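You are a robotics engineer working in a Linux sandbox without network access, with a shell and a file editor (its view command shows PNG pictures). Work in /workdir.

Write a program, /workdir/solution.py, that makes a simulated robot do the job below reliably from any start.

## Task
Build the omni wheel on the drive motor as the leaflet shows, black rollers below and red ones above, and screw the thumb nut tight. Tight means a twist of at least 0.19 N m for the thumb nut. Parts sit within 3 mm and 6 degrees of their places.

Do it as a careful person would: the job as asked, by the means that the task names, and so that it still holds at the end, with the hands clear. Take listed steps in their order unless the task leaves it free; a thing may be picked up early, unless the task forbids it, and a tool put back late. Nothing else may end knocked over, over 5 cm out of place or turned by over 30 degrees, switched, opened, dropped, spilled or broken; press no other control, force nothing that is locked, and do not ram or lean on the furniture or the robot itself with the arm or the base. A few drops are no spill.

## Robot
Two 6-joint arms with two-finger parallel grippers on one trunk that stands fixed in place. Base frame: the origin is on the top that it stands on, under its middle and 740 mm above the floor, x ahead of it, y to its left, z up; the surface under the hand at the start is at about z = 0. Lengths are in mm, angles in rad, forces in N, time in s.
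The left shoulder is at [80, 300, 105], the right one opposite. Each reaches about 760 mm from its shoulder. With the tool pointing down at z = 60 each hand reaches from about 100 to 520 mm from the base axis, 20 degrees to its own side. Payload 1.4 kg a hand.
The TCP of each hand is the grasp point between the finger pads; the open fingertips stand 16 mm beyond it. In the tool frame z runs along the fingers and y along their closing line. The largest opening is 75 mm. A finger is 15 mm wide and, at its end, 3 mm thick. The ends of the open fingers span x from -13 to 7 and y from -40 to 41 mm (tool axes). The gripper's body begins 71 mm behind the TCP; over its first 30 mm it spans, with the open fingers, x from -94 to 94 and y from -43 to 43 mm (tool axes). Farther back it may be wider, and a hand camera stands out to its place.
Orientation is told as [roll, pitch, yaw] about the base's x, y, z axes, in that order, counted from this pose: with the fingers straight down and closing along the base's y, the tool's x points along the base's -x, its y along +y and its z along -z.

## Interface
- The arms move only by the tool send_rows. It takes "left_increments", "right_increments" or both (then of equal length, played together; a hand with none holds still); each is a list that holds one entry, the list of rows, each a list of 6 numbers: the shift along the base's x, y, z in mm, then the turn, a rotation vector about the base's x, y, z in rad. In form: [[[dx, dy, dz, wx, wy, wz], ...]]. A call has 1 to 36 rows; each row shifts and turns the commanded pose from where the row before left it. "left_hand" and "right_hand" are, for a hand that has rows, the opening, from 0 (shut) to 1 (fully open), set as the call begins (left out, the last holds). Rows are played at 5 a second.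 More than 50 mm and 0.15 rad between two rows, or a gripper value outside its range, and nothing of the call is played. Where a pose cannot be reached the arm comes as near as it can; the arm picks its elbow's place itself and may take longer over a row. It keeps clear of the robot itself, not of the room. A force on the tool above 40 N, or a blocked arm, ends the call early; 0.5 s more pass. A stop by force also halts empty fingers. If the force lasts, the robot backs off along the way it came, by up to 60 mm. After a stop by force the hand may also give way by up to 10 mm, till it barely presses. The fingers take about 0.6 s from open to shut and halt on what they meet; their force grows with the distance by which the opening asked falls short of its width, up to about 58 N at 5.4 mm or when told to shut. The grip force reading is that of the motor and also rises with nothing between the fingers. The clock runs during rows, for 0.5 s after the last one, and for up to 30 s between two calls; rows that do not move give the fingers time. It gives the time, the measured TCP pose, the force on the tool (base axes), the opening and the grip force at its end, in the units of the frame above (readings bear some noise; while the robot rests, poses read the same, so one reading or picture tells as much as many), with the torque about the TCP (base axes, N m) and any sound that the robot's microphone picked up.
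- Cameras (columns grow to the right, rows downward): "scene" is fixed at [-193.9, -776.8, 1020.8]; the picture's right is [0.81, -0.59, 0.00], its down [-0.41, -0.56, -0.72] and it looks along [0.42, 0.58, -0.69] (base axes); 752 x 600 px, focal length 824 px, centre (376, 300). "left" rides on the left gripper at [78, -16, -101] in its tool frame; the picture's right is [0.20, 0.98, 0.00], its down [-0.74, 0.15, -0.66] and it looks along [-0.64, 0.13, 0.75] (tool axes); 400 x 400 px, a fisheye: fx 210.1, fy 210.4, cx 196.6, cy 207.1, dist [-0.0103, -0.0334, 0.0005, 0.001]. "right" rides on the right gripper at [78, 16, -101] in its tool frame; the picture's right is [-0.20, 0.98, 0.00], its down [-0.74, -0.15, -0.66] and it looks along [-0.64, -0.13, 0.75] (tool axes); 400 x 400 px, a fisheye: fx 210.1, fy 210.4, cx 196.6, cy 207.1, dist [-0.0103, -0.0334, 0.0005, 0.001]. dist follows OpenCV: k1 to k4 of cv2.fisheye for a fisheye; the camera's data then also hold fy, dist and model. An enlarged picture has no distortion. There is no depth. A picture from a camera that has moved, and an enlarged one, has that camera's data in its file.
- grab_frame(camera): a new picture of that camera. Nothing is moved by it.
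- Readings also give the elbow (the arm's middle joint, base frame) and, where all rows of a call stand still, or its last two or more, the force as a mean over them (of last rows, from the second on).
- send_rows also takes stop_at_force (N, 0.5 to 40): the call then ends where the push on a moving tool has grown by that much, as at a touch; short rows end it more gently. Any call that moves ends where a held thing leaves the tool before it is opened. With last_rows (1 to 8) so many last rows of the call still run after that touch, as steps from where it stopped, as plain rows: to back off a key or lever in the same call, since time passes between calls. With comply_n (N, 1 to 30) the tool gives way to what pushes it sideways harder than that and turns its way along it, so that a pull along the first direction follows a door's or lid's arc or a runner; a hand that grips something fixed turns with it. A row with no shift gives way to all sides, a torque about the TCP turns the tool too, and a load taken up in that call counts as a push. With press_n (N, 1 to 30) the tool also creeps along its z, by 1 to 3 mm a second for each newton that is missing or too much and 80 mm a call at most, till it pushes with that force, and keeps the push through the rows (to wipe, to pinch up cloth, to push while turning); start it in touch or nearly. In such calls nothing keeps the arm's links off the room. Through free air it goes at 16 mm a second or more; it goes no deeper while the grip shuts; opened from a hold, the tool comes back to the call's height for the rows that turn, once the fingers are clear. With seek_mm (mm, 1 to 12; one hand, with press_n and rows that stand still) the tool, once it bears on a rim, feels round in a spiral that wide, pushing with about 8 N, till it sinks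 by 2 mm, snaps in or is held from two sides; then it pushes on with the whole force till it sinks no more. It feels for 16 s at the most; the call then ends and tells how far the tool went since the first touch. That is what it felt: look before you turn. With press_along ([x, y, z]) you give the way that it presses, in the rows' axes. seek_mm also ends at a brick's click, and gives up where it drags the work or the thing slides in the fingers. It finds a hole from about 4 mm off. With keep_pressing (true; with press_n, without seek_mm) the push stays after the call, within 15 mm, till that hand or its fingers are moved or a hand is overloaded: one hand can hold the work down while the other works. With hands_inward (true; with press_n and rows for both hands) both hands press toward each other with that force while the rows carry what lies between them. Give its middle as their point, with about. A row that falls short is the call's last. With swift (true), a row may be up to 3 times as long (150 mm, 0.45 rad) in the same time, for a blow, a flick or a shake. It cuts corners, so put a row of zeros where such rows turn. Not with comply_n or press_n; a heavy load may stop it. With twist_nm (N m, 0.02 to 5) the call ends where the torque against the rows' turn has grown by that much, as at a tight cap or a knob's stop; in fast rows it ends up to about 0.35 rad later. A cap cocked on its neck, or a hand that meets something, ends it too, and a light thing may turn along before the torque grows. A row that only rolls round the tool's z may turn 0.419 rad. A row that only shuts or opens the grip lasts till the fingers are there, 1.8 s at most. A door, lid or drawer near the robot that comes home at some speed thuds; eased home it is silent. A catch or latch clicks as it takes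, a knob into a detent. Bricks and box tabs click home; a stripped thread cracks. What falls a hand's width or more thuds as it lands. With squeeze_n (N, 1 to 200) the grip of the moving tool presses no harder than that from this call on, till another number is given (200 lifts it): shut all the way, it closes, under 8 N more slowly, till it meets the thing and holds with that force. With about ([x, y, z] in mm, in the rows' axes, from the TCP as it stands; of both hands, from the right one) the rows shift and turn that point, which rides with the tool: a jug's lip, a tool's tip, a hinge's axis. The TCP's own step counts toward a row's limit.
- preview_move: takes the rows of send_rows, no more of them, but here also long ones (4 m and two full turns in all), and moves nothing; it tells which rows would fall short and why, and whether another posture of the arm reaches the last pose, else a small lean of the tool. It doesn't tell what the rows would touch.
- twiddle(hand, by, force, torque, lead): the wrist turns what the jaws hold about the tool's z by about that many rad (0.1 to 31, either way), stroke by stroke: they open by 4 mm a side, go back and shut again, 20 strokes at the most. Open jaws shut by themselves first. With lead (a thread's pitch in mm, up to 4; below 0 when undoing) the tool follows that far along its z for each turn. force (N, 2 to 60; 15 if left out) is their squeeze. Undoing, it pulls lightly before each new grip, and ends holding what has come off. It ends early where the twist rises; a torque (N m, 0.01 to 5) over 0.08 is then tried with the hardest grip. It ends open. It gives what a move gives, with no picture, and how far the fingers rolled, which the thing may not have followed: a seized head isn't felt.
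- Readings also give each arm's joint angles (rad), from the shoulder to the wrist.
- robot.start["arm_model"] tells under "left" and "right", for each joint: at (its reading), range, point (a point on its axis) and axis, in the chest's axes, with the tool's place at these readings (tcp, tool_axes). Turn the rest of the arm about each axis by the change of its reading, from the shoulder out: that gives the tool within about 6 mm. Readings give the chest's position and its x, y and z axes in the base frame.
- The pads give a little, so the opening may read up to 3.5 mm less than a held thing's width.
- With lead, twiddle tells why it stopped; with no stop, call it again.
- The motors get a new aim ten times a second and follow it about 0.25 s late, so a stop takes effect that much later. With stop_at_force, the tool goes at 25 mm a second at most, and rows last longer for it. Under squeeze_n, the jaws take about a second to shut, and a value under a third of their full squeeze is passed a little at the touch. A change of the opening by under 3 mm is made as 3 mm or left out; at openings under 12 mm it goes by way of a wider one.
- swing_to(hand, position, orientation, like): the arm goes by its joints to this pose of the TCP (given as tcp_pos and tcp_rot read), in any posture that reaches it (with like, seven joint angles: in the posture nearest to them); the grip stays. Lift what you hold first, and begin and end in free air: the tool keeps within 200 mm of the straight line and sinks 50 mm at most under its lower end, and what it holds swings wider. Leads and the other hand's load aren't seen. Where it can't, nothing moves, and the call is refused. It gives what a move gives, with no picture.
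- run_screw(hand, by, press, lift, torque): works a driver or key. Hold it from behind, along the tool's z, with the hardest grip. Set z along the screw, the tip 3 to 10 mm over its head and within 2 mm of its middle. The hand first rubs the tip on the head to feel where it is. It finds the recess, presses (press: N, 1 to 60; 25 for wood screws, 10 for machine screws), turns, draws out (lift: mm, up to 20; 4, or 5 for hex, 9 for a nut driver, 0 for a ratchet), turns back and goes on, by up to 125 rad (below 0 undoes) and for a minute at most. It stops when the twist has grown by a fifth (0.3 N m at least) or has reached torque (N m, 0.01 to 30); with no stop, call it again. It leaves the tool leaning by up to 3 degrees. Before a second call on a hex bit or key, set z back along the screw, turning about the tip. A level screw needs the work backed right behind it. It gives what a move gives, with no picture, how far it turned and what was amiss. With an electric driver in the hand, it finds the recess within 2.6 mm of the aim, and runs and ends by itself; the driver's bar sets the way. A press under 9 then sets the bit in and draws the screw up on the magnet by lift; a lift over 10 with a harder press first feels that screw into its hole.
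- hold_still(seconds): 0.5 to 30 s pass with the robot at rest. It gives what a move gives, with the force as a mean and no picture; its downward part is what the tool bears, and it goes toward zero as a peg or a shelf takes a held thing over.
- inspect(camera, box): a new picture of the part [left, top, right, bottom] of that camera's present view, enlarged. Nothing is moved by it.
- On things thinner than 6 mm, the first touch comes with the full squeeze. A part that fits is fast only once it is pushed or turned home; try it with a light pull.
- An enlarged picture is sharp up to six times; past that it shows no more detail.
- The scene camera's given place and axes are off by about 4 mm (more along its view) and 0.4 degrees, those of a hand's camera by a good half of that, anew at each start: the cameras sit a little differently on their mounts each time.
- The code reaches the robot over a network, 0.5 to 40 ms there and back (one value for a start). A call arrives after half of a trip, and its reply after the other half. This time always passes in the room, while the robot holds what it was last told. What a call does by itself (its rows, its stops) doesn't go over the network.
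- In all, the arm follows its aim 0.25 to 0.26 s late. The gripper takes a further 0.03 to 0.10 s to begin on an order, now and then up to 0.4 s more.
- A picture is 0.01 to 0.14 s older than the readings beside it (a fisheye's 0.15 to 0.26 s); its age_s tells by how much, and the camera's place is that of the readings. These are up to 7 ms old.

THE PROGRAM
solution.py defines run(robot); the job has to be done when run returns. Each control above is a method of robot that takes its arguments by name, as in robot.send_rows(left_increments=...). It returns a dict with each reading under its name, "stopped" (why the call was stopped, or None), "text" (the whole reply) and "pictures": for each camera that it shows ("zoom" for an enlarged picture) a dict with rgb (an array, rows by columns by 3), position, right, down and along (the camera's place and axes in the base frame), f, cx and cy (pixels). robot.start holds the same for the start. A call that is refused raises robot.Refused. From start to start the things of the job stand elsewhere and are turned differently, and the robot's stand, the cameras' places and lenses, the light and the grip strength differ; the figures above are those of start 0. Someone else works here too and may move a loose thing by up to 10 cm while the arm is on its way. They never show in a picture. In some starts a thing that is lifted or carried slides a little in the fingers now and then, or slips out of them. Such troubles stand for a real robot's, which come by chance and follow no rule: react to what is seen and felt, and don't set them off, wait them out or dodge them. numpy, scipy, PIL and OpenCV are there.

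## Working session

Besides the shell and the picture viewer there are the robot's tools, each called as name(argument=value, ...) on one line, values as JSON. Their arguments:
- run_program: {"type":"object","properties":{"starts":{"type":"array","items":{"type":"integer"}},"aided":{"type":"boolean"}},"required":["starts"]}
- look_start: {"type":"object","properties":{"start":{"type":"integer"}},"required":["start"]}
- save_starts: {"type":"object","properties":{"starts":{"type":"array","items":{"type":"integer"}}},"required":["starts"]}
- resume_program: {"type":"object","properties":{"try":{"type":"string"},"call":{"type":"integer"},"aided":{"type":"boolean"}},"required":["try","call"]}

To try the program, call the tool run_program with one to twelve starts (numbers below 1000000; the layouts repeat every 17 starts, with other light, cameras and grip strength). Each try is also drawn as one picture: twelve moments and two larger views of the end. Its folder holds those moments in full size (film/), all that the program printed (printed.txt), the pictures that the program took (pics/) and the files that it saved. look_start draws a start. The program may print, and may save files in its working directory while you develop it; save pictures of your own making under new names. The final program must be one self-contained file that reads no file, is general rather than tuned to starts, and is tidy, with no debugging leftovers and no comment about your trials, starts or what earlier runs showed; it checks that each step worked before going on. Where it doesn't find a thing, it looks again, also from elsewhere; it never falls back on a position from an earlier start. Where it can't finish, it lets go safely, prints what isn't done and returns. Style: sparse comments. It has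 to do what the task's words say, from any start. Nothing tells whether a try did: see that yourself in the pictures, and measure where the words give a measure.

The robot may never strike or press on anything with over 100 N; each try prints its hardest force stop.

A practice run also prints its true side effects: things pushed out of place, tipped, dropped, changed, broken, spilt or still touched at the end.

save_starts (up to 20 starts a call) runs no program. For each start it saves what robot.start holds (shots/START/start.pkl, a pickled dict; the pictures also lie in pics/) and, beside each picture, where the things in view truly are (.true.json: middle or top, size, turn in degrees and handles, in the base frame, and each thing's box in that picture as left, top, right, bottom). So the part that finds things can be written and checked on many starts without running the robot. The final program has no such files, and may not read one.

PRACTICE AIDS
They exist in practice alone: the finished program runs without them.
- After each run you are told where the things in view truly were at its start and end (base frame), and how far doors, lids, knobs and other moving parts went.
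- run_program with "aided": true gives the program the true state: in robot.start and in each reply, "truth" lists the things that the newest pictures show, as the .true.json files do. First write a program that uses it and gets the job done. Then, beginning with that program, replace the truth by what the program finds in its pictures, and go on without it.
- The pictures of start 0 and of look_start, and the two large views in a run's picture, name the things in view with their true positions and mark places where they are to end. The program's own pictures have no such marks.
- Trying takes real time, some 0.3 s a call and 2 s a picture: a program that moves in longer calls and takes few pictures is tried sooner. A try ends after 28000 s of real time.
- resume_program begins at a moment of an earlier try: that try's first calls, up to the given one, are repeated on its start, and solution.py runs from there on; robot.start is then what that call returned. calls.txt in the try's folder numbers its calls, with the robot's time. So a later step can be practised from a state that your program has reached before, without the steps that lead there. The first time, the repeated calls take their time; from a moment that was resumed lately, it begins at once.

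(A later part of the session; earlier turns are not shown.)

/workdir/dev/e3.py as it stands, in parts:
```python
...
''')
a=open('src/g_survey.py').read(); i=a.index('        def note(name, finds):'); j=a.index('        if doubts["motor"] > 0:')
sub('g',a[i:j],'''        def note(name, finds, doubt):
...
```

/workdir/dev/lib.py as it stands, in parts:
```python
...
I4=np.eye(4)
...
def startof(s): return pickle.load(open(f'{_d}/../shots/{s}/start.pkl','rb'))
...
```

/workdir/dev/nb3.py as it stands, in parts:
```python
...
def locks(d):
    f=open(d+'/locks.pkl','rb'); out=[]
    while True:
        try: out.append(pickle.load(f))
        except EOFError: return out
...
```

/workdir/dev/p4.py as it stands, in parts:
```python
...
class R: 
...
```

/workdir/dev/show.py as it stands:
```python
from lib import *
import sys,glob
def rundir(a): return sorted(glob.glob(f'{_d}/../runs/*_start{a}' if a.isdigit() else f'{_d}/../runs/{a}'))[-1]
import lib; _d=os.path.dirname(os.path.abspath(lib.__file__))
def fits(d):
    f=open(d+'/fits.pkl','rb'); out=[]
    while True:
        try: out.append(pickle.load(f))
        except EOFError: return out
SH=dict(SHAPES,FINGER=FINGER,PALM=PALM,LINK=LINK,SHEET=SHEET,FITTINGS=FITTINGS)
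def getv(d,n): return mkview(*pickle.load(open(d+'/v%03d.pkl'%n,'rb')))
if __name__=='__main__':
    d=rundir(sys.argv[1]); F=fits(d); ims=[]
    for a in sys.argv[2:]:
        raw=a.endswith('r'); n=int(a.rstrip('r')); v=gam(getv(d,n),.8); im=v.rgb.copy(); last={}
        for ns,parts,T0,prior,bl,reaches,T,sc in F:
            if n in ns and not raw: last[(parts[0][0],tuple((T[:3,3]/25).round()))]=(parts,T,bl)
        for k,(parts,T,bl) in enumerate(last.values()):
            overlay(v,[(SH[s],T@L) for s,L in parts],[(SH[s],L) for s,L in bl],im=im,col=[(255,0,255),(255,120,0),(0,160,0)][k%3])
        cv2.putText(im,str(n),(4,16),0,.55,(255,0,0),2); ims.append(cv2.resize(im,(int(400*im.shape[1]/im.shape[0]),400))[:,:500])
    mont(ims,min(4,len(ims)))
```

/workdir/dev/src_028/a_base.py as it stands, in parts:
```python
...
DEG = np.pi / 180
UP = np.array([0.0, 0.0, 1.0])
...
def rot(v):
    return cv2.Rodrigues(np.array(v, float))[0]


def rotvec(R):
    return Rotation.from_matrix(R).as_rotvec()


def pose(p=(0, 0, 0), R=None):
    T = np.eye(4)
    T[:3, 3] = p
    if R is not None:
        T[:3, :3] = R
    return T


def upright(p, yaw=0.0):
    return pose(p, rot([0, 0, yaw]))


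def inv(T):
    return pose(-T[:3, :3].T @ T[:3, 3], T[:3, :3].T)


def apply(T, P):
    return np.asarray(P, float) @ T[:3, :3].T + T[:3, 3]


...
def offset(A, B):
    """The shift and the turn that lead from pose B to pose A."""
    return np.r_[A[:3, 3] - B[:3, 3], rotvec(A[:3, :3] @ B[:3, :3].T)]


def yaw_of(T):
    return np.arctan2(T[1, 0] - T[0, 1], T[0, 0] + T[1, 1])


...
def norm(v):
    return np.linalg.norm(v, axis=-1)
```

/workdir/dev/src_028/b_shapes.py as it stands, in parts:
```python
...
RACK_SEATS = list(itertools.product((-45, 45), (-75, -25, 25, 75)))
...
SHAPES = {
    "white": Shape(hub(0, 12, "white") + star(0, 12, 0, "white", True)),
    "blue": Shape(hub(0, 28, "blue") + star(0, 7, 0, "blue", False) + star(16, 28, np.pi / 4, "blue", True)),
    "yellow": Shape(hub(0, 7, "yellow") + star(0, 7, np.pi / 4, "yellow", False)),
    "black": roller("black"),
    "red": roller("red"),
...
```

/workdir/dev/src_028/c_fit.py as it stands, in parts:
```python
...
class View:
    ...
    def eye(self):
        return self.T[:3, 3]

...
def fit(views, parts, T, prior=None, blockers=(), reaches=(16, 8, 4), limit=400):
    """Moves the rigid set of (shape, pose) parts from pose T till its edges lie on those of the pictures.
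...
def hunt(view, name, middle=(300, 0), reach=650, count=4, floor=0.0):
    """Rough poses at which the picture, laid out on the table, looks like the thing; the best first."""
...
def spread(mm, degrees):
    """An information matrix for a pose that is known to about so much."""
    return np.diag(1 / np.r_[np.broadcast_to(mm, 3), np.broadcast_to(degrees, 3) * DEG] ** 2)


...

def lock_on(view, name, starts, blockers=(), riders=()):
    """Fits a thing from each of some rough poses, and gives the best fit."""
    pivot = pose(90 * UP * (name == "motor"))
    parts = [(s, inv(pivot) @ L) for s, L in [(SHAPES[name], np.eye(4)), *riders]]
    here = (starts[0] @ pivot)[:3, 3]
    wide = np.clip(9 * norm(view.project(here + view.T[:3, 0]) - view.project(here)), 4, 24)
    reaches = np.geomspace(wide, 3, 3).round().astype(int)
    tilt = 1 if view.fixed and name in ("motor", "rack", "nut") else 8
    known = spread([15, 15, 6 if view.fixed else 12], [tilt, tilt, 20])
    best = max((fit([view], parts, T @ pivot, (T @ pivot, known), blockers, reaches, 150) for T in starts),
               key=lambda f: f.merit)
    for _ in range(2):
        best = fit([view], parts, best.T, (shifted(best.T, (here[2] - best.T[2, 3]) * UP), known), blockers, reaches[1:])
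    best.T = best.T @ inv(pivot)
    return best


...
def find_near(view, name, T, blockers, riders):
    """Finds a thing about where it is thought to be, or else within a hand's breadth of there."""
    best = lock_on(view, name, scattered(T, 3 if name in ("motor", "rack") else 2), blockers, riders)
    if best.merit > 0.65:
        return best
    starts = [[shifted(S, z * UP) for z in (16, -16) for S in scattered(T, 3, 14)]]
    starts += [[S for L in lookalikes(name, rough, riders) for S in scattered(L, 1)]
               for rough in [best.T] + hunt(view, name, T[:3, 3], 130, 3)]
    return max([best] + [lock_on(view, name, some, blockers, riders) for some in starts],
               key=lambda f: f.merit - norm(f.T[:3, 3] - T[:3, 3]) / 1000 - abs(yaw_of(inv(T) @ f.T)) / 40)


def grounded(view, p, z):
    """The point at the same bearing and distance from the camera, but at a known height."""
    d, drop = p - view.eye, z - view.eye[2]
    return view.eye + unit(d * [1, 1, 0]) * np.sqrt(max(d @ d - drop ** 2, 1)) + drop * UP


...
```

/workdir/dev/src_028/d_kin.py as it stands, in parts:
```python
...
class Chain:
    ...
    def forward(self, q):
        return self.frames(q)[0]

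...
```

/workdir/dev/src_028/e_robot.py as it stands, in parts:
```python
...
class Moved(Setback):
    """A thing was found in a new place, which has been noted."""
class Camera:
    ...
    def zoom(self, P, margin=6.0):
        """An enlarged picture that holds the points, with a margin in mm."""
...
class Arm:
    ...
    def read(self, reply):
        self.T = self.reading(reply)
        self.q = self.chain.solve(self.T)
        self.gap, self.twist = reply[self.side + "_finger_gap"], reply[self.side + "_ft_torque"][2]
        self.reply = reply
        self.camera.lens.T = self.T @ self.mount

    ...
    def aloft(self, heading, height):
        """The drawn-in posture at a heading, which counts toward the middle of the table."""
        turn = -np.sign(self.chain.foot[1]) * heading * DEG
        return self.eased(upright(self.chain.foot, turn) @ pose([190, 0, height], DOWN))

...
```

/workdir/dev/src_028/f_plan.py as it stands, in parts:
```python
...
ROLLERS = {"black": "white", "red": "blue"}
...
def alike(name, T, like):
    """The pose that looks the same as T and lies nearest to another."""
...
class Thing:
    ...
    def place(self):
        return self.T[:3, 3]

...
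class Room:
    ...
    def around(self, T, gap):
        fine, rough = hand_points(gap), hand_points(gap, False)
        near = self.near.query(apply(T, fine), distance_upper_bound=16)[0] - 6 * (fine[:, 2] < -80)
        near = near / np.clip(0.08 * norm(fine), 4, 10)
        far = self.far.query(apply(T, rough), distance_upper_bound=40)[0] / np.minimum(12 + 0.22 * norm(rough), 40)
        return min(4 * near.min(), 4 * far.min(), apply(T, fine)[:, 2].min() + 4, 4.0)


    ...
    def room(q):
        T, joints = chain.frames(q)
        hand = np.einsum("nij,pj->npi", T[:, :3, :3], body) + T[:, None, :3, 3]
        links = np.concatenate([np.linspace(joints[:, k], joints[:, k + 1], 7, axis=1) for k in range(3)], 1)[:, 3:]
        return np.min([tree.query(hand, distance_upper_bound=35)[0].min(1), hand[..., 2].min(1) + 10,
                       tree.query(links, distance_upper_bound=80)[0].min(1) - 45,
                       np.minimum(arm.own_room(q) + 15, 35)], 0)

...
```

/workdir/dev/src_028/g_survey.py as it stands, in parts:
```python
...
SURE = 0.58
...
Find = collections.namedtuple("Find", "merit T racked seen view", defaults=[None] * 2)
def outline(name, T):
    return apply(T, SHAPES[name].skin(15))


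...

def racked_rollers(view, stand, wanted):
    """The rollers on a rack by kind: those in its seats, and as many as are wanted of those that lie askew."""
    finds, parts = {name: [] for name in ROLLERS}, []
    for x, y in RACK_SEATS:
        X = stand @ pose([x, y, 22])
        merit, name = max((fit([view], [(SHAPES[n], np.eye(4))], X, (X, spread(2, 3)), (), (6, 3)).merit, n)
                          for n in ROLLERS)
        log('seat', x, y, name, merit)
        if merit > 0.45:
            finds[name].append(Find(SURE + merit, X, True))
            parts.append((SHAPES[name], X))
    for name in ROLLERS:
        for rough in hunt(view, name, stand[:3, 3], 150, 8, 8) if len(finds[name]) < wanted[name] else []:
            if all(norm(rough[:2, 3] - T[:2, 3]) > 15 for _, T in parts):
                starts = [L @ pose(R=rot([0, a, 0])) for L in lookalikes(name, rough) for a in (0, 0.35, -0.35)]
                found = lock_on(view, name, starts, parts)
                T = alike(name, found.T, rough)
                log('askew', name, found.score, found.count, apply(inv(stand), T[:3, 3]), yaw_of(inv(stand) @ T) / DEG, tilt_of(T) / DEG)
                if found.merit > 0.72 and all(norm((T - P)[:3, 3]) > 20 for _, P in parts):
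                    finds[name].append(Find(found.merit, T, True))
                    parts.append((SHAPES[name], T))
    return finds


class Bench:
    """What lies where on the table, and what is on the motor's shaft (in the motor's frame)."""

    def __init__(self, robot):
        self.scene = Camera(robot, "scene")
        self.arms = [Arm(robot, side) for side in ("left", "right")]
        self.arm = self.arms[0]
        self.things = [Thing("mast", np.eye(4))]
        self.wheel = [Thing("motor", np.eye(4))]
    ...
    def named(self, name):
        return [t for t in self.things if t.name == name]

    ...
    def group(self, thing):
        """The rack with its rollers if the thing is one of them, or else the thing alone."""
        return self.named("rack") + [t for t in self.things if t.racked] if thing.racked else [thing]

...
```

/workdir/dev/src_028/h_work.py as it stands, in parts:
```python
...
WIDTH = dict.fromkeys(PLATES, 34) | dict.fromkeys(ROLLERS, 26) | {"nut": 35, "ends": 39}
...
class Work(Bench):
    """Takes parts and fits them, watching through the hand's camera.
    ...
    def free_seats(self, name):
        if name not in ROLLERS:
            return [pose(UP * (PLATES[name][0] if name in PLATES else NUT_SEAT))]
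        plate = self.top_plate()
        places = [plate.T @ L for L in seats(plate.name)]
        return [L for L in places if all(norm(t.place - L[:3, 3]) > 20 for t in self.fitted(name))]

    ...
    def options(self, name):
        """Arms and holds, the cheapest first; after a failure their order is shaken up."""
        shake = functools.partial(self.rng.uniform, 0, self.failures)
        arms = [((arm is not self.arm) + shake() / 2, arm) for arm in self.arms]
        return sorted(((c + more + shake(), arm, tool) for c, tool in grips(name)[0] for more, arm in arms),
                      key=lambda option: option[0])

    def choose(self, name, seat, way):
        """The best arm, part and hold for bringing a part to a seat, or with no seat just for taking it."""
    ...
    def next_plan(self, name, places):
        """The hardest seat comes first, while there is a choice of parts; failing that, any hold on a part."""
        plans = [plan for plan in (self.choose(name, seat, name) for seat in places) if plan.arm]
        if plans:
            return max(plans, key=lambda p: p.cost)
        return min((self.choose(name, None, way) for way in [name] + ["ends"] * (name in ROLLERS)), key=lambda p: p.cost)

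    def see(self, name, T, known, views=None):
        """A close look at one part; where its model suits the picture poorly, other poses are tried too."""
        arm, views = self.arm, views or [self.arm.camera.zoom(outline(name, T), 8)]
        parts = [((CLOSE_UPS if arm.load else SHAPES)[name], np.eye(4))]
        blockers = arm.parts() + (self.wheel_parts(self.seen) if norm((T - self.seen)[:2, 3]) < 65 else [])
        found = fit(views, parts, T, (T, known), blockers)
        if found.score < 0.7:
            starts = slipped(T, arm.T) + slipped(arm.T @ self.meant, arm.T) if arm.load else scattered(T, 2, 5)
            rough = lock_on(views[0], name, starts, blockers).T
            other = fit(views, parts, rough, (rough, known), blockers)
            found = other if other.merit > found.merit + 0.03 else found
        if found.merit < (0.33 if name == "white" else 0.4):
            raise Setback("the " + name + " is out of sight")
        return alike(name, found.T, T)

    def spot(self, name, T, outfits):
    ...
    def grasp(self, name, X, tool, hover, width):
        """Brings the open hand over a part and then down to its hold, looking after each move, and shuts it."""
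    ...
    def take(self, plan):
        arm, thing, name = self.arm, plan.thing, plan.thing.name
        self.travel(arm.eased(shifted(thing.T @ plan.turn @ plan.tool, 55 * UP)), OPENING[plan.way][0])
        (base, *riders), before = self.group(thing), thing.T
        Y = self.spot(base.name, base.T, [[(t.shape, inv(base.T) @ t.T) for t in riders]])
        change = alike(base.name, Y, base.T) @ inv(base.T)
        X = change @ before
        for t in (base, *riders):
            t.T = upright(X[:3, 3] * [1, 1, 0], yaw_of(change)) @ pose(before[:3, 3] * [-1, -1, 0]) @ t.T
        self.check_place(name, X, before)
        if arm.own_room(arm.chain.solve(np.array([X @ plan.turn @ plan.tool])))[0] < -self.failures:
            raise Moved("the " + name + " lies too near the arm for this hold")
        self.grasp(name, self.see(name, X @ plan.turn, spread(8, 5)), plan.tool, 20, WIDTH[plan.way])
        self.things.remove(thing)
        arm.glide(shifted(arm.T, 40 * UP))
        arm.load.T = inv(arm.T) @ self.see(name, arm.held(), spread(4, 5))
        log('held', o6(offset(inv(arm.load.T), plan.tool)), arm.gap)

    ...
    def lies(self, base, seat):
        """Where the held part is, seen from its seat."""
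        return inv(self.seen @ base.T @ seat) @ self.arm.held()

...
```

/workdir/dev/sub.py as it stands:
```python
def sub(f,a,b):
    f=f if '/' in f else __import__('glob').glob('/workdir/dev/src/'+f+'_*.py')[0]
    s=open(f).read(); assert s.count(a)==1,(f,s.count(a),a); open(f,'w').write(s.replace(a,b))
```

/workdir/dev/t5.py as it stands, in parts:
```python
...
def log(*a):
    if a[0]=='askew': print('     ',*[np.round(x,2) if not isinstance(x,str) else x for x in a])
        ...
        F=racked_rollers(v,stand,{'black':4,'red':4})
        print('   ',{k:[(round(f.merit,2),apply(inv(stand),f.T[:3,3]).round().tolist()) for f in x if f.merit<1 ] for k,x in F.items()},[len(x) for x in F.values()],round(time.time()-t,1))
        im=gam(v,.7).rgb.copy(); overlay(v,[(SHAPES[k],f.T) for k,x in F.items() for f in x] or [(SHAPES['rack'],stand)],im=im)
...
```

View /tmp/m.png

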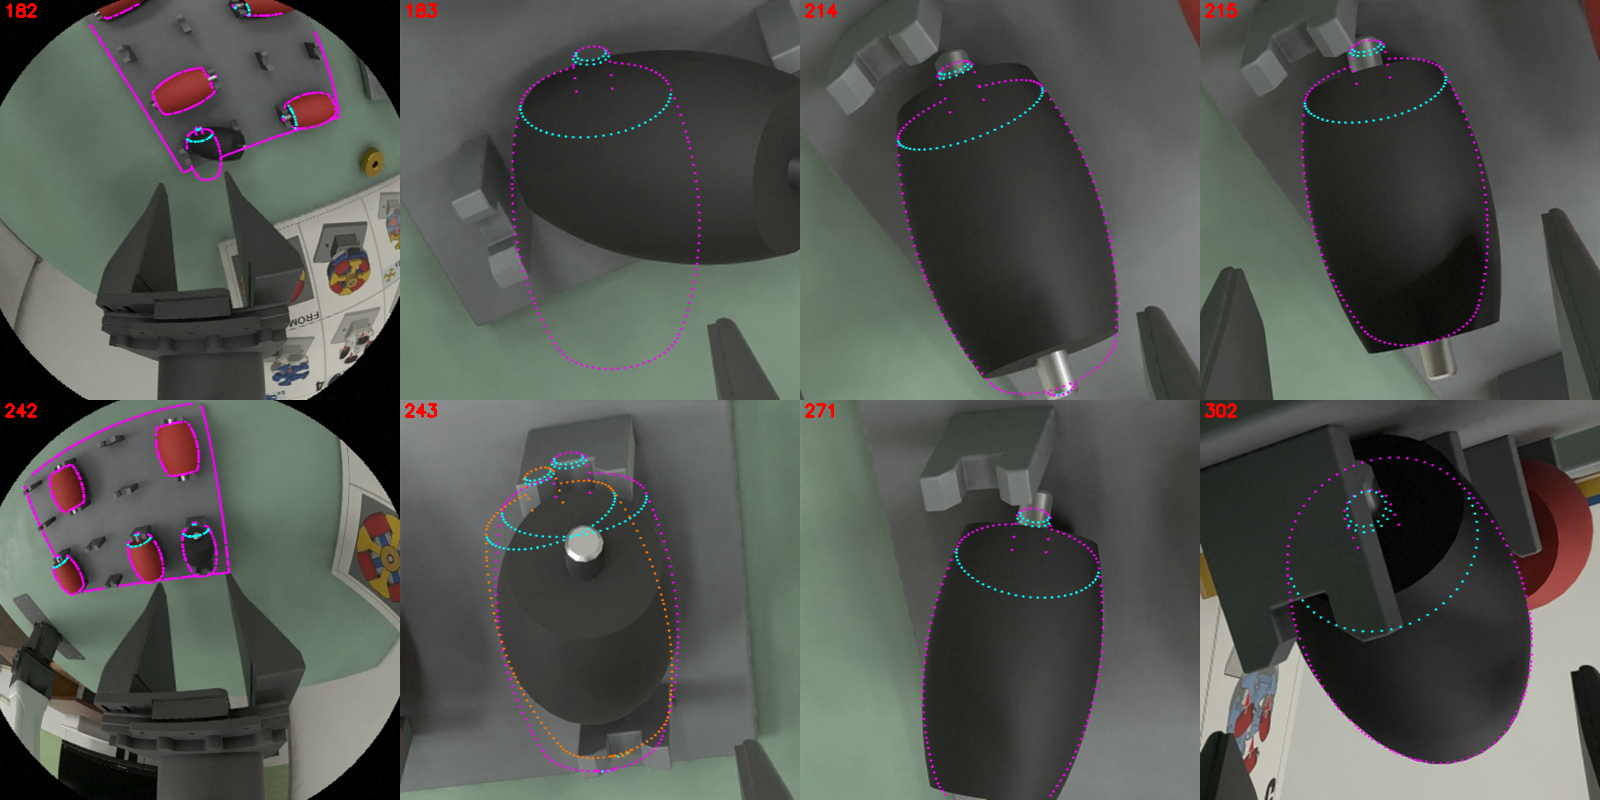

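```bash
cd /workdir/dev; cat > /tmp/ed.py <<'EOF'
from sub import sub
sub('c','''def lock_on(view, name, starts, blockers=(), riders=()):''','''def pointings(T):
    """A roller at this place, pointing every way: lying, or leaning on something."""
    return [upright(T[:3, 3], a * DEG) @ pose(R=rot([0, lean, 0])) for a in range(0, 180, 30) for lean in (0, 0.7, -0.7)]


def lock_on(view, name, starts, blockers=(), riders=()):''')
sub('c','''    if best.merit > 0.65:
        return best
    starts = [[shifted''','''    if name in ROLLERS:
        other = lock_on(view, name, pointings(best.T), blockers)
        best = other if other.merit > best.merit + 0.05 else best
    if best.merit > 0.65:
        return best
    starts = [[shifted''')
src=open('src/g_survey.py').read()
a=src.index('def racked_rollers'); b=src.index('class Bench')
new='''def racked_rollers(view, stand, wanted):
    """The rollers on a rack by kind: those in its seats, and as many as are wanted of those that lie askew."""
    found = []
    for x, y in RACK_SEATS:
        X = stand @ pose([x, y, 22])
        merit, name = max((fit([view], [(SHAPES[n], np.eye(4))], X, (X, spread(2, 3)), (), (6, 3)).merit, n)
                          for n in ROLLERS)
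        log('seat', x, y, name, merit)
        found += [(merit, name, X)] * bool(merit > 0.45)
    for name in ROLLERS:
        sure = [(SHAPES[n], T) for merit, n, T in found if merit > 0.62]
        missing = wanted[name] > sum(shape is SHAPES[name] for shape, _ in sure)
        for rough in hunt(view, name, stand[:3, 3], 150, 8, 8) if missing else []:
            if all(norm(rough[:2, 3] - T[:2, 3]) > 15 for _, T in sure):
                best = lock_on(view, name, pointings(rough), sure)
                log('askew', name, best.score, best.count, apply(inv(stand), best.T[:3, 3]), (inv(stand) @ best.T)[:3, 0])
                found += [(best.merit - 0.12, name, alike(name, best.T, rough))] * bool(best.merit > 0.72)
    found = [(m, name, T) for m, name, T in found if all(k <= m or norm((T - P)[:3, 3]) > 20 for k, _, P in found)]
    return {name: [Find(SURE + merit, T, True) for merit, n, T in found if n == name] for name in ROLLERS}


'''
open('src/g_survey.py','w').write(src[:a]+new+src[b:])
sub('h','''            other = fit(views, parts, rough, (rough, known), blockers)
            found = other if other.merit > found.merit + 0.03 else found
''','''            other = fit(views, parts, rough, (rough, known), blockers)
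            found = other if other.merit > found.merit + 0.03 else found
        if found.score < 0.55 and name in ROLLERS and not arm.load:
            other = lock_on(arm.camera.zoom(outline(name, T), 22), name, pointings(T), blockers)
            found = other if other.merit > found.merit + 0.1 else found
''')
sub('h','''        self.grasp(name, self.see(name, X @ plan.turn, spread(8, 5)), plan.tool, 20, WIDTH[plan.way])
''','''        lies = self.see(name, X, spread(8, 5))
        if norm(offset(lies, thing.T)[3:]) > 20 * DEG:
            thing.T = pose(thing.place + (lies - X)[:3, 3], lies[:3, :3])
            raise Moved("the " + name + " leans")
        self.grasp(name, lies @ plan.turn, plan.tool, 20, WIDTH[plan.way])
''')
EOF
PYTHONPATH=. python3 /tmp/ed.py
sed -i 's/if f.merit<1 \]/if norm(f.T[:3,:3]-stand[:3,:3]).max()>1e-6 ]/' t5.py
python3 t5.py 028_start148 028_start142 027_start140 027_start136 027_start142 027_start103 2>&1 | cut -c1-200 | grep -vE 'askew (black|red) 0\.[0-5]'
```

```text
028_start148 260 True 0.91
      askew red 0.85 186 [51.02 29.3  23.95] [ 0.7  -0.01  0.72]
    {'black': [], 'red': [(np.float64(1.31), [51.0, 29.0, 24.0])]} [0, 1] 1.7
028_start148 267 False 0.79
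      askew red 0.82 128 [46.14 26.02 23.33] [ 0.7  -0.    0.71]
    {'black': [], 'red': [(np.float64(1.28), [46.0, 26.0, 23.0])]} [0, 1] 1.7
028_start142 56 True 0.57
    {'black': [], 'red': []} [0, 0] 2.2
028_start142 383 False 0.67
      askew black 0.7 98 [ 80.23 -92.05  26.21] [ 0.32 -0.92  0.2 ]
      askew black 0.81 94 [-47.7  -78.52  20.28] [ 0.78 -0.14  0.61]
      askew black 0.66 89 [  74.77 -103.86   20.52] [ 0.83 -0.27  0.5 ]
    {'black': [(np.float64(1.27), [-48.0, -79.0, 20.0])], 'red': []} [1, 4] 1.4
027_start140 691 True 0.88
      askew red 0.77 169 [ 44.33 -71.21  22.44] [ 0.77 -0.01  0.63]
    {'black': [], 'red': [(np.float64(1.23), [44.0, -71.0, 22.0])]} [0, 1] 1.7
027_start140 699 False 0.68
    {'black': [], 'red': []} [0, 0] 1.8
027_start140 709 False 0.96
    {'black': [], 'red': []} [0, 0] 0.9
027_start140 715 False 0.85
      askew red 0.85 107 [ 47.15 -71.42  23.27] [-0.78  0.   -0.63]
    {'black': [], 'red': [(np.float64(1.31), [47.0, -71.0, 23.0])]} [0, 1] 1.5
027_start136 551 True 0.88
      askew black 0.79 182 [-29.07   4.9   20.74] [ 0.95 -0.3  -0.  ]
    {'black': [(np.float64(1.25), [-29.0, 5.0, 21.0])], 'red': []} [1, 3] 2.9
027_start136 563 False 0.52
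      askew red 0.6 129 [ 35.19 -63.78  35.89] [ 0.01 -1.   -0.07]
      askew red 0.78 149 [99.13 22.15 45.99] [-0.03 -1.   -0.05]
    {'black': [], 'red': [(np.float64(1.24), [99.0, 22.0, 46.0])]} [0, 1] 2.6
027_start136 584 False 0.79
      askew black 0.81 127 [27.62 -3.93 18.21] [-0.95  0.3   0.  ]
    {'black': [(np.float64(1.27), [28.0, -4.0, 18.0])], 'red': []} [1, 4] 1.5
027_start136 589 False 0.78
      askew black 0.81 140 [-27.79   3.67  17.68] [ 0.95 -0.3   0.01]
    {'black': [(np.float64(1.27), [-28.0, 4.0, 18.0])], 'red': []} [1, 4] 1.6
027_start142 6 True 0.59
    {'black': [], 'red': []} [0, 0] 2.3
027_start142 549 False 0.68
      askew black 0.6 98 [ 77.31 -94.61  26.49] [ 0.3  -0.93  0.19]
      askew red 0.63 96 [ 38.86 -80.38  17.11] [ 0.99 -0.09 -0.04]
    {'black': [], 'red': []} [0, 4] 1.7
027_start142 311 False 0.58
      askew black 0.61 155 [-89.27  17.7   31.56] [ 0.01 -1.    0.06]
    {'black': [], 'red': []} [0, 0] 1.6
027_start142 567 False 0.83
      askew black 0.83 84 [-31.19 -54.12  17.92] [0.95 0.32 0.01]
    {'black': [(np.float64(1.29), [-31.0, -54.0, 18.0])], 'red': []} [1, 4] 1.6
027_start103 367 True 0.91
      askew red 0.86 138 [-60.33  -1.72  20.64] [ 0.89 -0.45  0.04]
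    {'black': [], 'red': [(np.float64(1.32), [-60.0, -2.0, 21.0])]} [0, 1] 0.8
```

View /tmp/m.png

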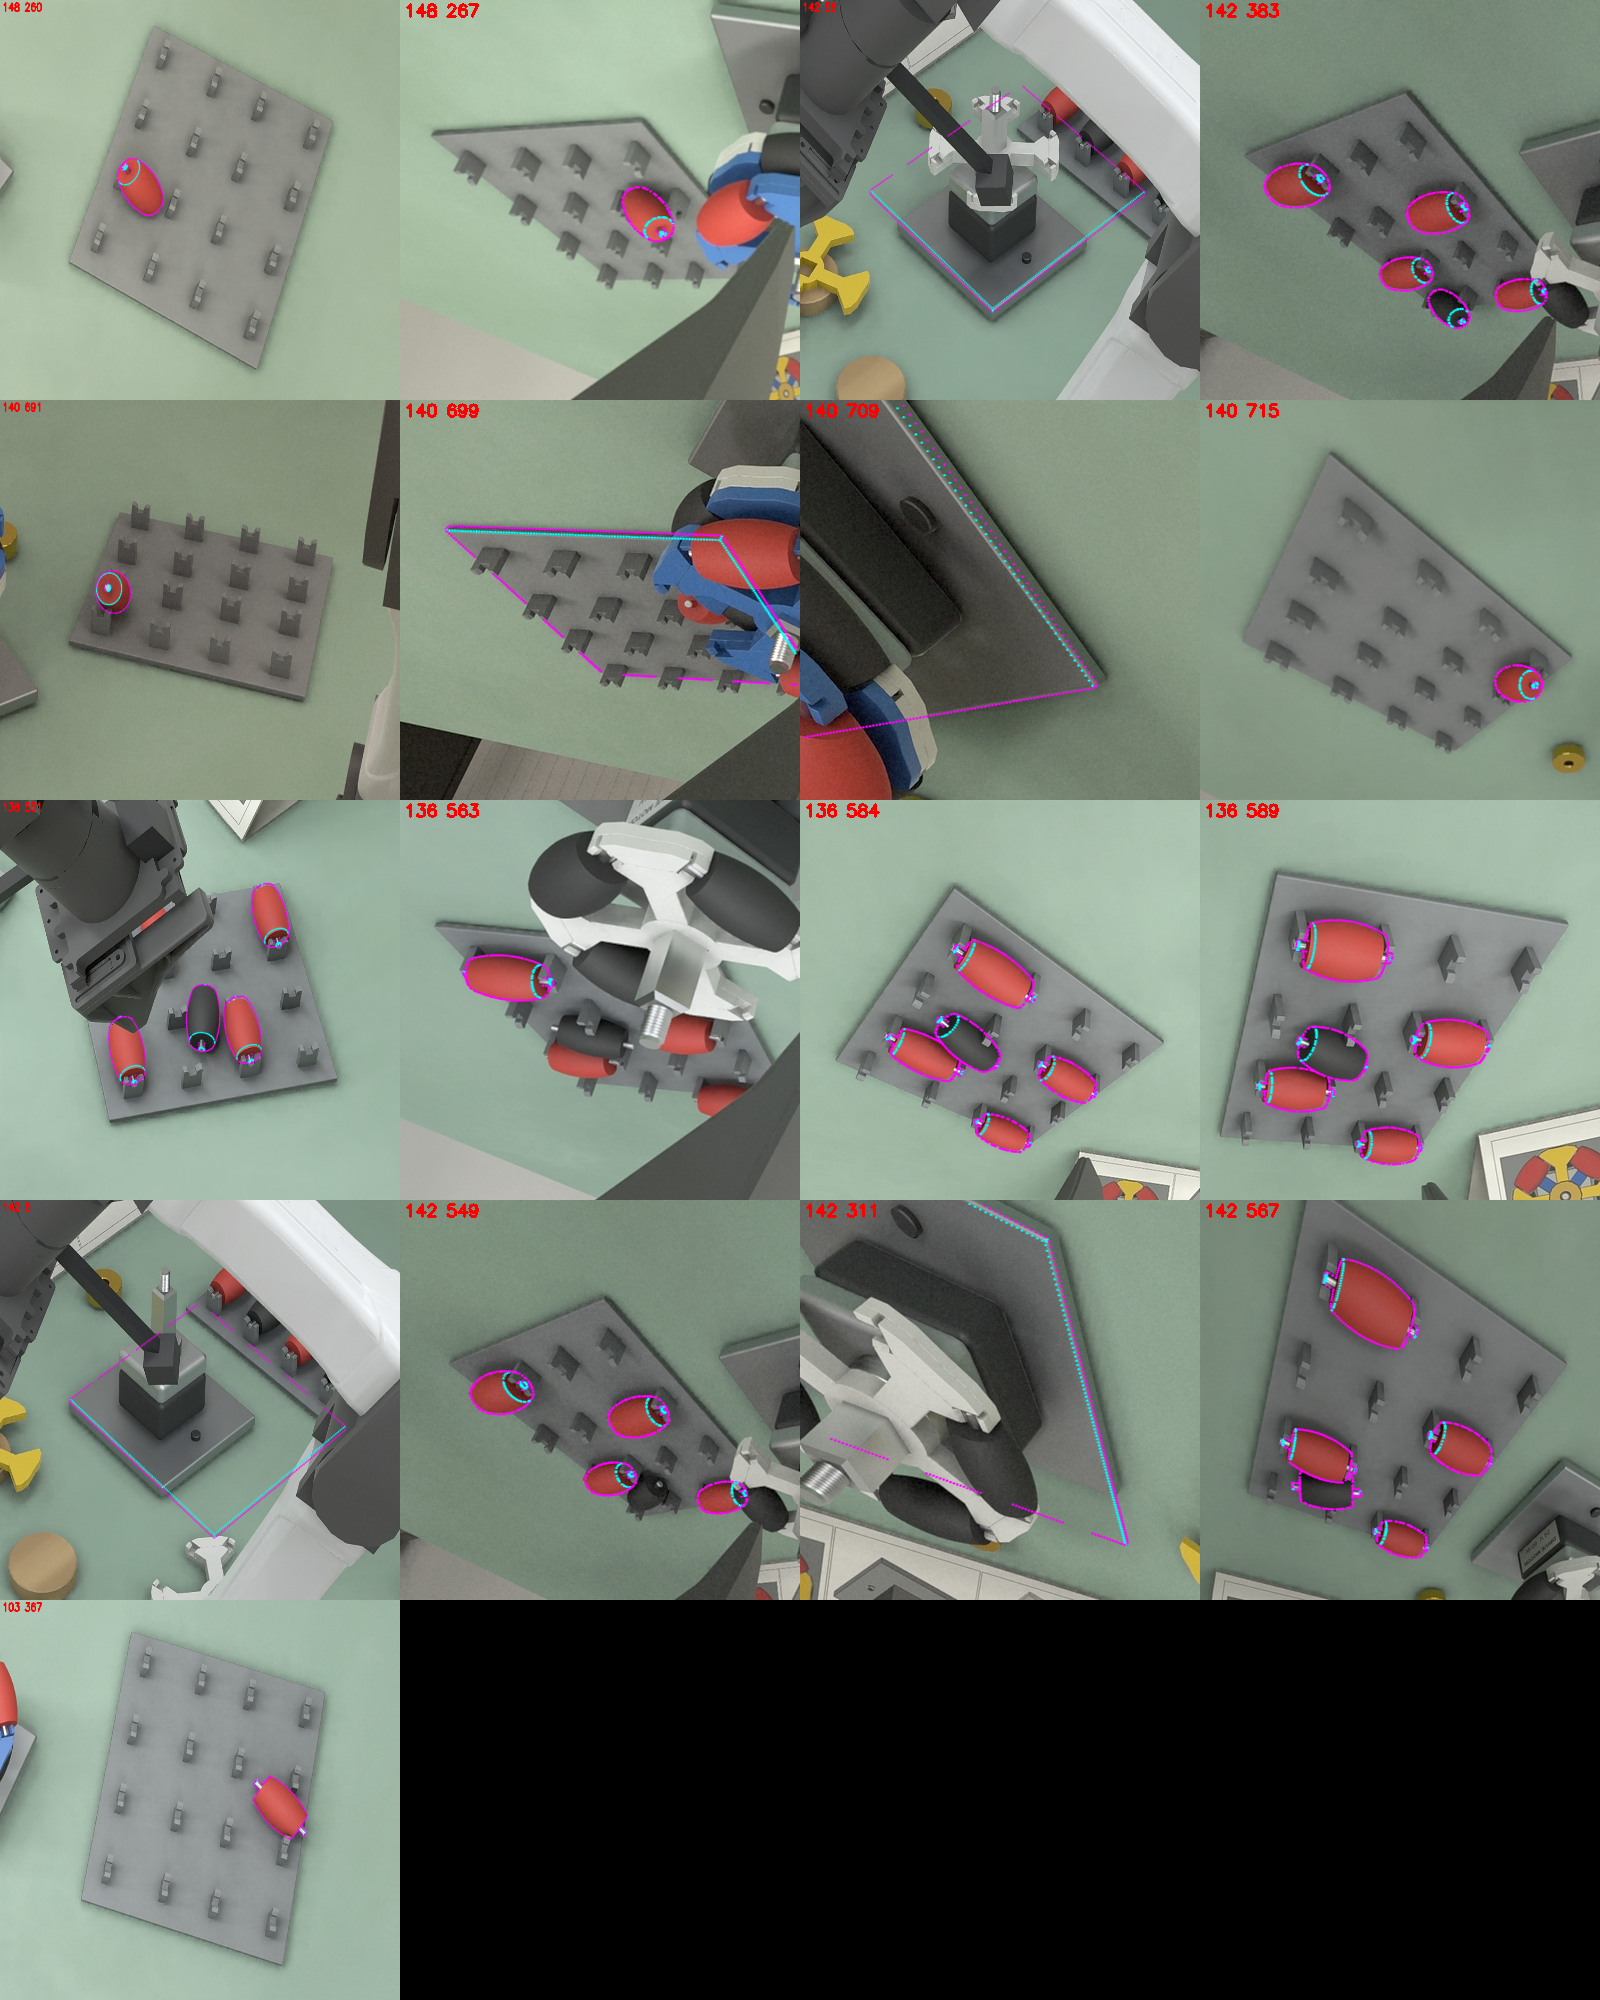

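```bash
cd /workdir/dev; cat > /tmp/ed.py <<'EOF'
from sub import sub
sub('g','''                found += [(best.merit - 0.12, name, alike(name, best.T, rough))] * bool(best.merit > 0.72)
''','''                if best.merit > 0.72 and abs(best.T[2, 3] - 22) < 14:
                    found.append((best.merit - 0.12, name, alike(name, best.T, rough)))
''')
sub('g','''        found += [(merit, name, X)] * bool(merit > 0.45)
''','''        if merit > 0.45:
            found.append((merit, name, X))
''')
EOF
PYTHONPATH=. python3 /tmp/ed.py; cat p4.py | head -30
cat > t11.py <<'EOF'
from show import *
exec(open('p4.py').read().split('for s in map')[0])
for a,n,name in (('028_start148',260,'red'),('028_start142',383,'black'),('027_start140',691,'red')):
    d=rundir(a); f=open(d+'/locks.pkl','rb')
    while True:
        try: x=pickle.load(f)
        except EOFError: break
        if x[0]==n and x[1]=='rack': T=x[5]
    M,th=pickle.load(open(sorted(glob.glob(d+'/survey*.pkl'),key=lambda x:int(x.split('survey')[-1][:-4]))[-1],'rb'))
    v=getv(d,n); stand=upright(grounded(v,T[:3,3],0),yaw_of(T)); v.T=stand@inv(T)@v.T
    F=racked_rollers(v,stand,{'black':4,'red':4})
    r=R(); r.start=startof(int(a.split('start')[1])%17); w=Work(r); w.motor=M
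    w.wheel+=[Thing('white',pose(80*UP))]+([Thing('blue',pose(92*UP))] if name=='red' else [])
    w.things=[Thing(k,T) for k,T in th if k not in('rack','black','red')]+[Thing('rack',stand)]+[Thing(k,f.T,True) for k,x in F.items() for f in x]
    for b in w.arms: b.q=b.aloft(-25,320); b.T=b.chain.forward(b.q)
    t0=time.time()
    p=w.next_plan(name,w.free_seats(name)[:1]); print(p.way,p.seat is not None,end=" ")
    G=p.thing.T@p.turn@p.tool
    print(a,round(p.cost,1),p.arm and (p.arm.side,round(np.arcsin(-p.tool[2,0])/DEG),p.tool[:3,3].round(),rotvec(p.turn[:3,:3]).round(2),'tool z',G[:3,2].round(2),w.room(w.group(p.thing)).around(G,41)),round(time.time()-t0))
EOF
python3 t11.py
cat > p8.py <<'EOF'
# layout 3: the last black roller near the right foot, rack shifted
from show import *
exec(open('p4.py').read().split('for s in map')[0])
d=rundir('028_start139')
for f in sorted(glob.glob(d+'/survey*.pkl'),key=lambda x:int(x.split('survey')[-1][:-4]))[:2]:
    M,th=pickle.load(open(f,'rb')); print([(n,T[:2,3].round(),round(yaw_of(T)/DEG)) for n,T in th if n in('rack','black')])
for drop in (0,1):
  for dx,dy in [(0,0),(-8,0),(8,0),(16,0),(0,8),(0,-8),(8,8),(8,-8)]:
    r=R(); r.start=startof(3); w=Work(r); w.motor=M; w.wheel+=[Thing('white',pose(80*UP))]
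    w.things=[Thing(n,(pose([dx,dy,0]) if n in('rack','black','red') else I4)@T,n in ROLLERS) for n,T in th]
    b=w.named('black')[0]
    if drop: w.things.remove(min(w.named('red'),key=lambda t:norm(t.place-b.place)))
    for a in w.arms: a.q=a.aloft(-25,320); a.T=a.chain.forward(a.q)
    out=[]
    arms=w.arms
    for a in arms:
        w.options=lambda name,a=a: [o for o in Work.options(w,name) if o[1] is a]
        for way in('black','ends'):
            p=w.choose('black',None,way); out.append('%s %s %.1f'%(a.side[0],way,p.cost)+(' p%.0f r%.0f'%(np.arcsin(-p.tool[2,0])/DEG,np.arcsin(p.turn[2,1])/DEG) if p.arm else ''))
    print(drop,dx,dy,b.place.round(),out,flush=True)
EOF
python3 p8.py
```

```text
# offline planning check with clearances of the camera/body (true poses)
from lib import *
import sys
class R: 
    Refused=KeyError
def clr(parts,T,gap):
    P=np.concatenate([apply(L,s.skin(2)) for s,L in parts]); tr=cKDTree(P)
    fine=hand_points(gap); d=tr.query(apply(T,fine))[0]; far=norm(fine)>75
    return d[~far].min(), min(d[far].min(),apply(T,fine[far])[:,2].min())
for s in map(int,sys.argv[1:]):
    r=R(); r.start=startof(s); w=Work(r); L=layout(s); t0=time.time()
    for n,T in L:
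        if n=='motor': w.motor=T
        elif n in SHAPES: w.things.append(Thing(n,T))
    if not w.named('rack'): w.things.append(Thing('rack',rackof(L)))
    for a in w.arms: a.q=a.aloft(-25,320); a.T=a.chain.forward(a.q)
    out=[]
    while w.due():
        n=w.due(); p=max((w.choose(n,S) for S in w.free_seats(n)),key=lambda p:p.cost)
        if not p.arm:
            p=w.choose(n,None); w.things.remove(p.thing); out.append(n+' NONE'); w.wheel.append(Thing(n,w.free_seats(n)[0])); continue
        w.arm=a=p.arm; G=p.thing.T@p.turn@p.tool
        c1=clr([t.part for t in w.group(p.thing)],G,OPENING[n][0])
        w.things.remove(p.thing)
        turn=w.hold_at_seat(a,n,p.seat,p.tool,w.room(w.wheel))[1]
        c2=clr(w.wheel_parts(w.motor),w.motor@p.seat@turn@p.tool,OPENING[n][1])
        w.wheel.append(Thing(n,p.seat))
        out.append('%s%s%.0f/%.0f'%(n[:2],a.side[0].upper(),np.arcsin(-p.tool[2,0])/DEG,p.cost)+('[c%.0f,%.0f]'%(c1[1],c2[1]) if min(c1[1],c2[1])<16 else ''))
    print(s,*out,'%.0fs'%(time.time()-t0),flush=True)
red True 028_start148 1.8 ('right', 15, array([-5.,  0.,  9.]), array([-0.  , -0.27,  3.13]), 'tool z', array([ 0.18,  0.48, -0.86]), 4.0) 2
black True 028_start142 1.6 ('right', 15, array([-5.,  0.,  9.]), array([0.  , 0.41, 3.11]), 'tool z', array([-0.27,  0.42, -0.86]), np.float64(3.7172996977300183)) 1
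red True 027_start140 1.9 ('right', 25, array([-6.,  0.,  8.]), array([0.17, 0.  , 0.  ]), 'tool z', array([-0.22,  0.12, -0.97]), 4.0) 1
[('rack', array([ 250., -328.]), 106), ('black', array([ 334., -351.]), 106), ('black', array([ 238., -378.]), 106), ('black', array([ 261., -278.]), 106), ('black', array([ 165., -305.]), 106)]
[('rack', array([ 248., -328.]), 106), ('black', array([ 164., -306.]), 106)]
0 0 0 [ 164. -306.   22.] ['l black inf', 'l ends inf', 'r black inf', 'r ends inf']
0 -8 0 [ 156. -306.   22.] ['l black inf', 'l ends inf', 'r black inf', 'r ends inf']
0 8 0 [ 172. -306.   22.] ['l black 8.6 p35 r-20', 'l ends inf', 'r black 5.8 p5 r20', 'r ends inf']
0 16 0 [ 180. -306.   22.] ['l black 5.6 p40 r-15', 'l ends inf', 'r black 3.2 p10 r-10', 'r ends inf']
0 0 8 [ 164. -298.   22.] ['l black 12.0 p35 r-25', 'l ends inf', 'r black inf', 'r ends inf']
0 0 -8 [ 164. -314.   22.] ['l black inf', 'l ends inf', 'r black inf', 'r ends inf']
0 8 8 [ 172. -298.   22.] ['l black 7.2 p35 r-20', 'l ends inf', 'r black 7.9 p25 r20', 'r ends inf']
0 8 -8 [ 172. -314.   22.] ['l black 13.5 p40 r-25', 'l ends inf', 'r black 5.0 p5 r-10', 'r ends inf']
1 0 0 [ 164. -306.   22.] ['l black inf', 'l ends inf', 'r black inf', 'r ends inf']
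1 -8 0 [ 156. -306.   22.] ['l black inf', 'l ends inf', 'r black inf', 'r ends inf']
1 8 0 [ 172. -306.   22.] ['l black 8.6 p35 r-20', 'l ends inf', 'r black 5.8 p5 r20', 'r ends inf']
1 16 0 [ 180. -306.   22.] ['l black 5.6 p40 r-15', 'l ends inf', 'r black 3.2 p10 r-10', 'r ends inf']
1 0 8 [ 164. -298.   22.] ['l black 12.0 p35 r-25', 'l ends inf', 'r black inf', 'r ends inf']
1 0 -8 [ 164. -314.   22.] ['l black inf', 'l ends inf', 'r black inf', 'r ends inf']
1 8 8 [ 172. -298.   22.] ['l black 7.2 p35 r-20', 'l ends inf', 'r black 7.9 p25 r20', 'r ends inf']
1 8 -8 [ 172. -314.   22.] ['l black 13.5 p40 r-25', 'l ends inf', 'r black 5.0 p5 r-10', 'r ends inf']
```

```bash
cd /workdir; grep -h SHORT runs/02[3-8]_start*/log.txt | sed -E 's/[0-9]+(\.[0-9]+)?/N/g' | cut -c1-200 | sort | uniq -c | sort -rn | head; echo; grep -c SHORT runs/02[3-8]_start*/log.txt | grep -v ':0'; echo; for d in runs/0{21,22,23,24,26,27,28}_start*; do s=${d##*start}; if [ $((s % 17)) = 3 ]; then echo == $d; grep -E 'PLAN black|SETBACK|SHORT|INJECT drop' $d/log.txt | cut -c1-130 | tail -n +4 | head -16; fi; done; ls dev/exp
```

```text
     94 SHORT ["right hand out of reach, approached as far as the arm can: row N (row N: the arm would meet the robot's body; short by N mm and N rad)"]
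     14 SHORT ['right hand out of reach, approached as far as the arm can: row N (row N: the arm would meet the other arm; short by N mm and N rad)']
      2 SHORT ['left hand out of reach, approached as far as the arm can: row N (row N: the arm would meet the other arm; short by N mm and N rad)']
      1 SHORT ["left hand out of reach, approached as far as the arm can: row N (row N: the arm would meet the robot's body; short by N mm and N rad)"]

runs/023_start105/log.txt:43
runs/027_start104/log.txt:53
runs/027_start139/log.txt:1
runs/027_start149/log.txt:5
runs/028_start149/log.txt:9

== runs/021_start54
PLAN black 2.57 right pitch 10.00 [-3.7  0.   9.5] [-46.    1.3  88.5]
== runs/023_start105
PLAN black 2.39 right pitch 10.00 [-3.7  0.   9.5] [ -0.4 -46.   88.5]
SHORT ["right hand out of reach, approached as far as the arm can: row 1 (row 1: the arm would meet the robot's body; short by 7.0
SHORT ["right hand out of reach, approached as far as the arm can: row 1 (row 1: the arm would meet the robot's body; short by 12.
SHORT ["right hand out of reach, approached as far as the arm can: row 1 (row 1: the arm would meet the robot's body; short by 17.
SHORT ["right hand out of reach, approached as far as the arm can: row 1 (row 1: the arm would meet the robot's body; short by 20.
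SHORT ["right hand out of reach, approached as far as the arm can: row 1 (row 1: the arm would meet the robot's body; short by 26.
SETBACK the hand does not get to the black
SHORT ["right hand out of reach, approached as far as the arm can: row 1 (row 1: the arm would meet the robot's body; short by 8.0
SHORT ["right hand out of reach, approached as far as the arm can: row 1 (row 1: the arm would meet the robot's body; short by 9.0
PLAN black 2.18 right pitch 5.00 [-2.9  0.   9.8] [ -0.4 -46.   88.5]
SHORT ["right hand out of reach, approached as far as the arm can: row 3 (row 3: the arm would meet the robot's body; short by 4.0
SHORT ["right hand out of reach, approached as far as the arm can: row 1 (row 1: the arm would meet the robot's body; short by 21.
SHORT ["right hand out of reach, approached as far as the arm can: row 1 (row 1: the arm would meet the robot's body; short by 22.
SHORT ["right hand out of reach, approached as far as the arm can: row 1 (row 1: the arm would meet the robot's body; short by 22.
SHORT ["right hand out of reach, approached as far as the arm can: row 1 (row 1: the arm would meet the robot's body; short by 21.
SHORT ["right hand out of reach, approached as far as the arm can: row 1 (row 1: the arm would meet the robot's body; short by 19.
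== runs/024_start105
PLAN black 0.08 right pitch 10.00 [-3.7  0.   9.5] [-46.   -0.4  88.5]
PLAN black 2.48 right pitch 10.00 [-3.7  0.   9.5] [ -0.2 -46.   88.5]
SETBACK the black lies too near the arm for this hold
PLAN black 4.35 right pitch 15.00 [-4.5  0.   9.1] [ -0.2 -46.   88.5]
== runs/024_start122
PLAN black 2.66 right pitch 10.00 [-3.7  0.   9.5] [-46.    0.7  88.5]
SETBACK the black lies too near the arm for this hold
PLAN black 4.32 right pitch 15.00 [-4.5  0.   9.1] [-46.    0.7  88.5]
== runs/026_start139
PLAN black 3.04 right pitch 10.00 [-3.7  0.   9.5] [ -0.6 -46.   88.5]
SETBACK the black lies too near the arm for this hold
PLAN black 7.87 right pitch 35.00 [-2.4  0.   7. ] [ -0.6 -46.   88.5]
SETBACK the black lies too near the arm for this hold
PLAN black 4.63 left pitch 35.00 [-7.4  0.   7. ] False
SETBACK the black needs another hold
PLAN black 2.66 right pitch 20.00 [-5.3  0.   8.7] [ -0.6 -46.   88.5]
SETBACK the nut lies elsewhere
== runs/027_start139
PLAN black 2.96 right pitch 10.00 [-3.7  0.   9.5] [ -0.4 -46.   88.5]
SETBACK the black lies too near the arm for this hold
PLAN black 7.88 right pitch 35.00 [-2.4  0.   7. ] [ -0.4 -46.   88.5]
SETBACK the black lies too near the arm for this hold
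PLAN black 4.57 left pitch 35.00 [-7.4  0.   7. ] False
INJECT drop black [-2.  -6.2  0. ]
SETBACK injected drop
PLAN black 8.40 left pitch 40.00 [-8.   0.   6.4] False
SHORT ['left hand out of reach, approached as far as the arm can: row 27 (row 27: the arm would meet the other arm; short by 22.0 
SETBACK the black needs another hold
PLAN black 6.39 right pitch 5.00 [-1.1  0.  10.1] [ -0.4 -46.   88.5]
INJECT drop blue [-17.2  -4.8  -0. ]
SETBACK injected drop
SETBACK injected loose
INJECT drop red [-11.5  -3.   -0. ]
SETBACK injected drop
== runs/028_start139
PLAN black 3.11 right pitch 10.00 [-3.7  0.   9.5] [ -0.5 -46.   88.5]
SETBACK the black lies too near the arm for this hold
PLAN black 6.23 right pitch 30.00 [-1.7  0.   7.7] [ -0.5 -46.   88.5]
SETBACK the black lies too near the arm for this hold
PLAN black 10.29 left pitch 35.00 [-12.4   0.    7. ] False
INJECT drop black [-1.7 -5.4  0. ]
SETBACK injected drop
SETBACK no black part is in sight and in reach
SETBACK no black part is in sight and in reach
SETBACK no black part is in sight and in reach
SETBACK no black part is in sight and in reach
SETBACK no black part is in sight and in reach
SETBACK no black part is in sight and in reach
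SETBACK no black part is in sight and in reach
common.py
dbg.py
e1.py
e10.py
e11.py
e12.py
e13.py
e2.py
e3.py
e4.py
e5.py
e6.py
e7.py
e8.py
e9.py
f1.py
r1.py
```

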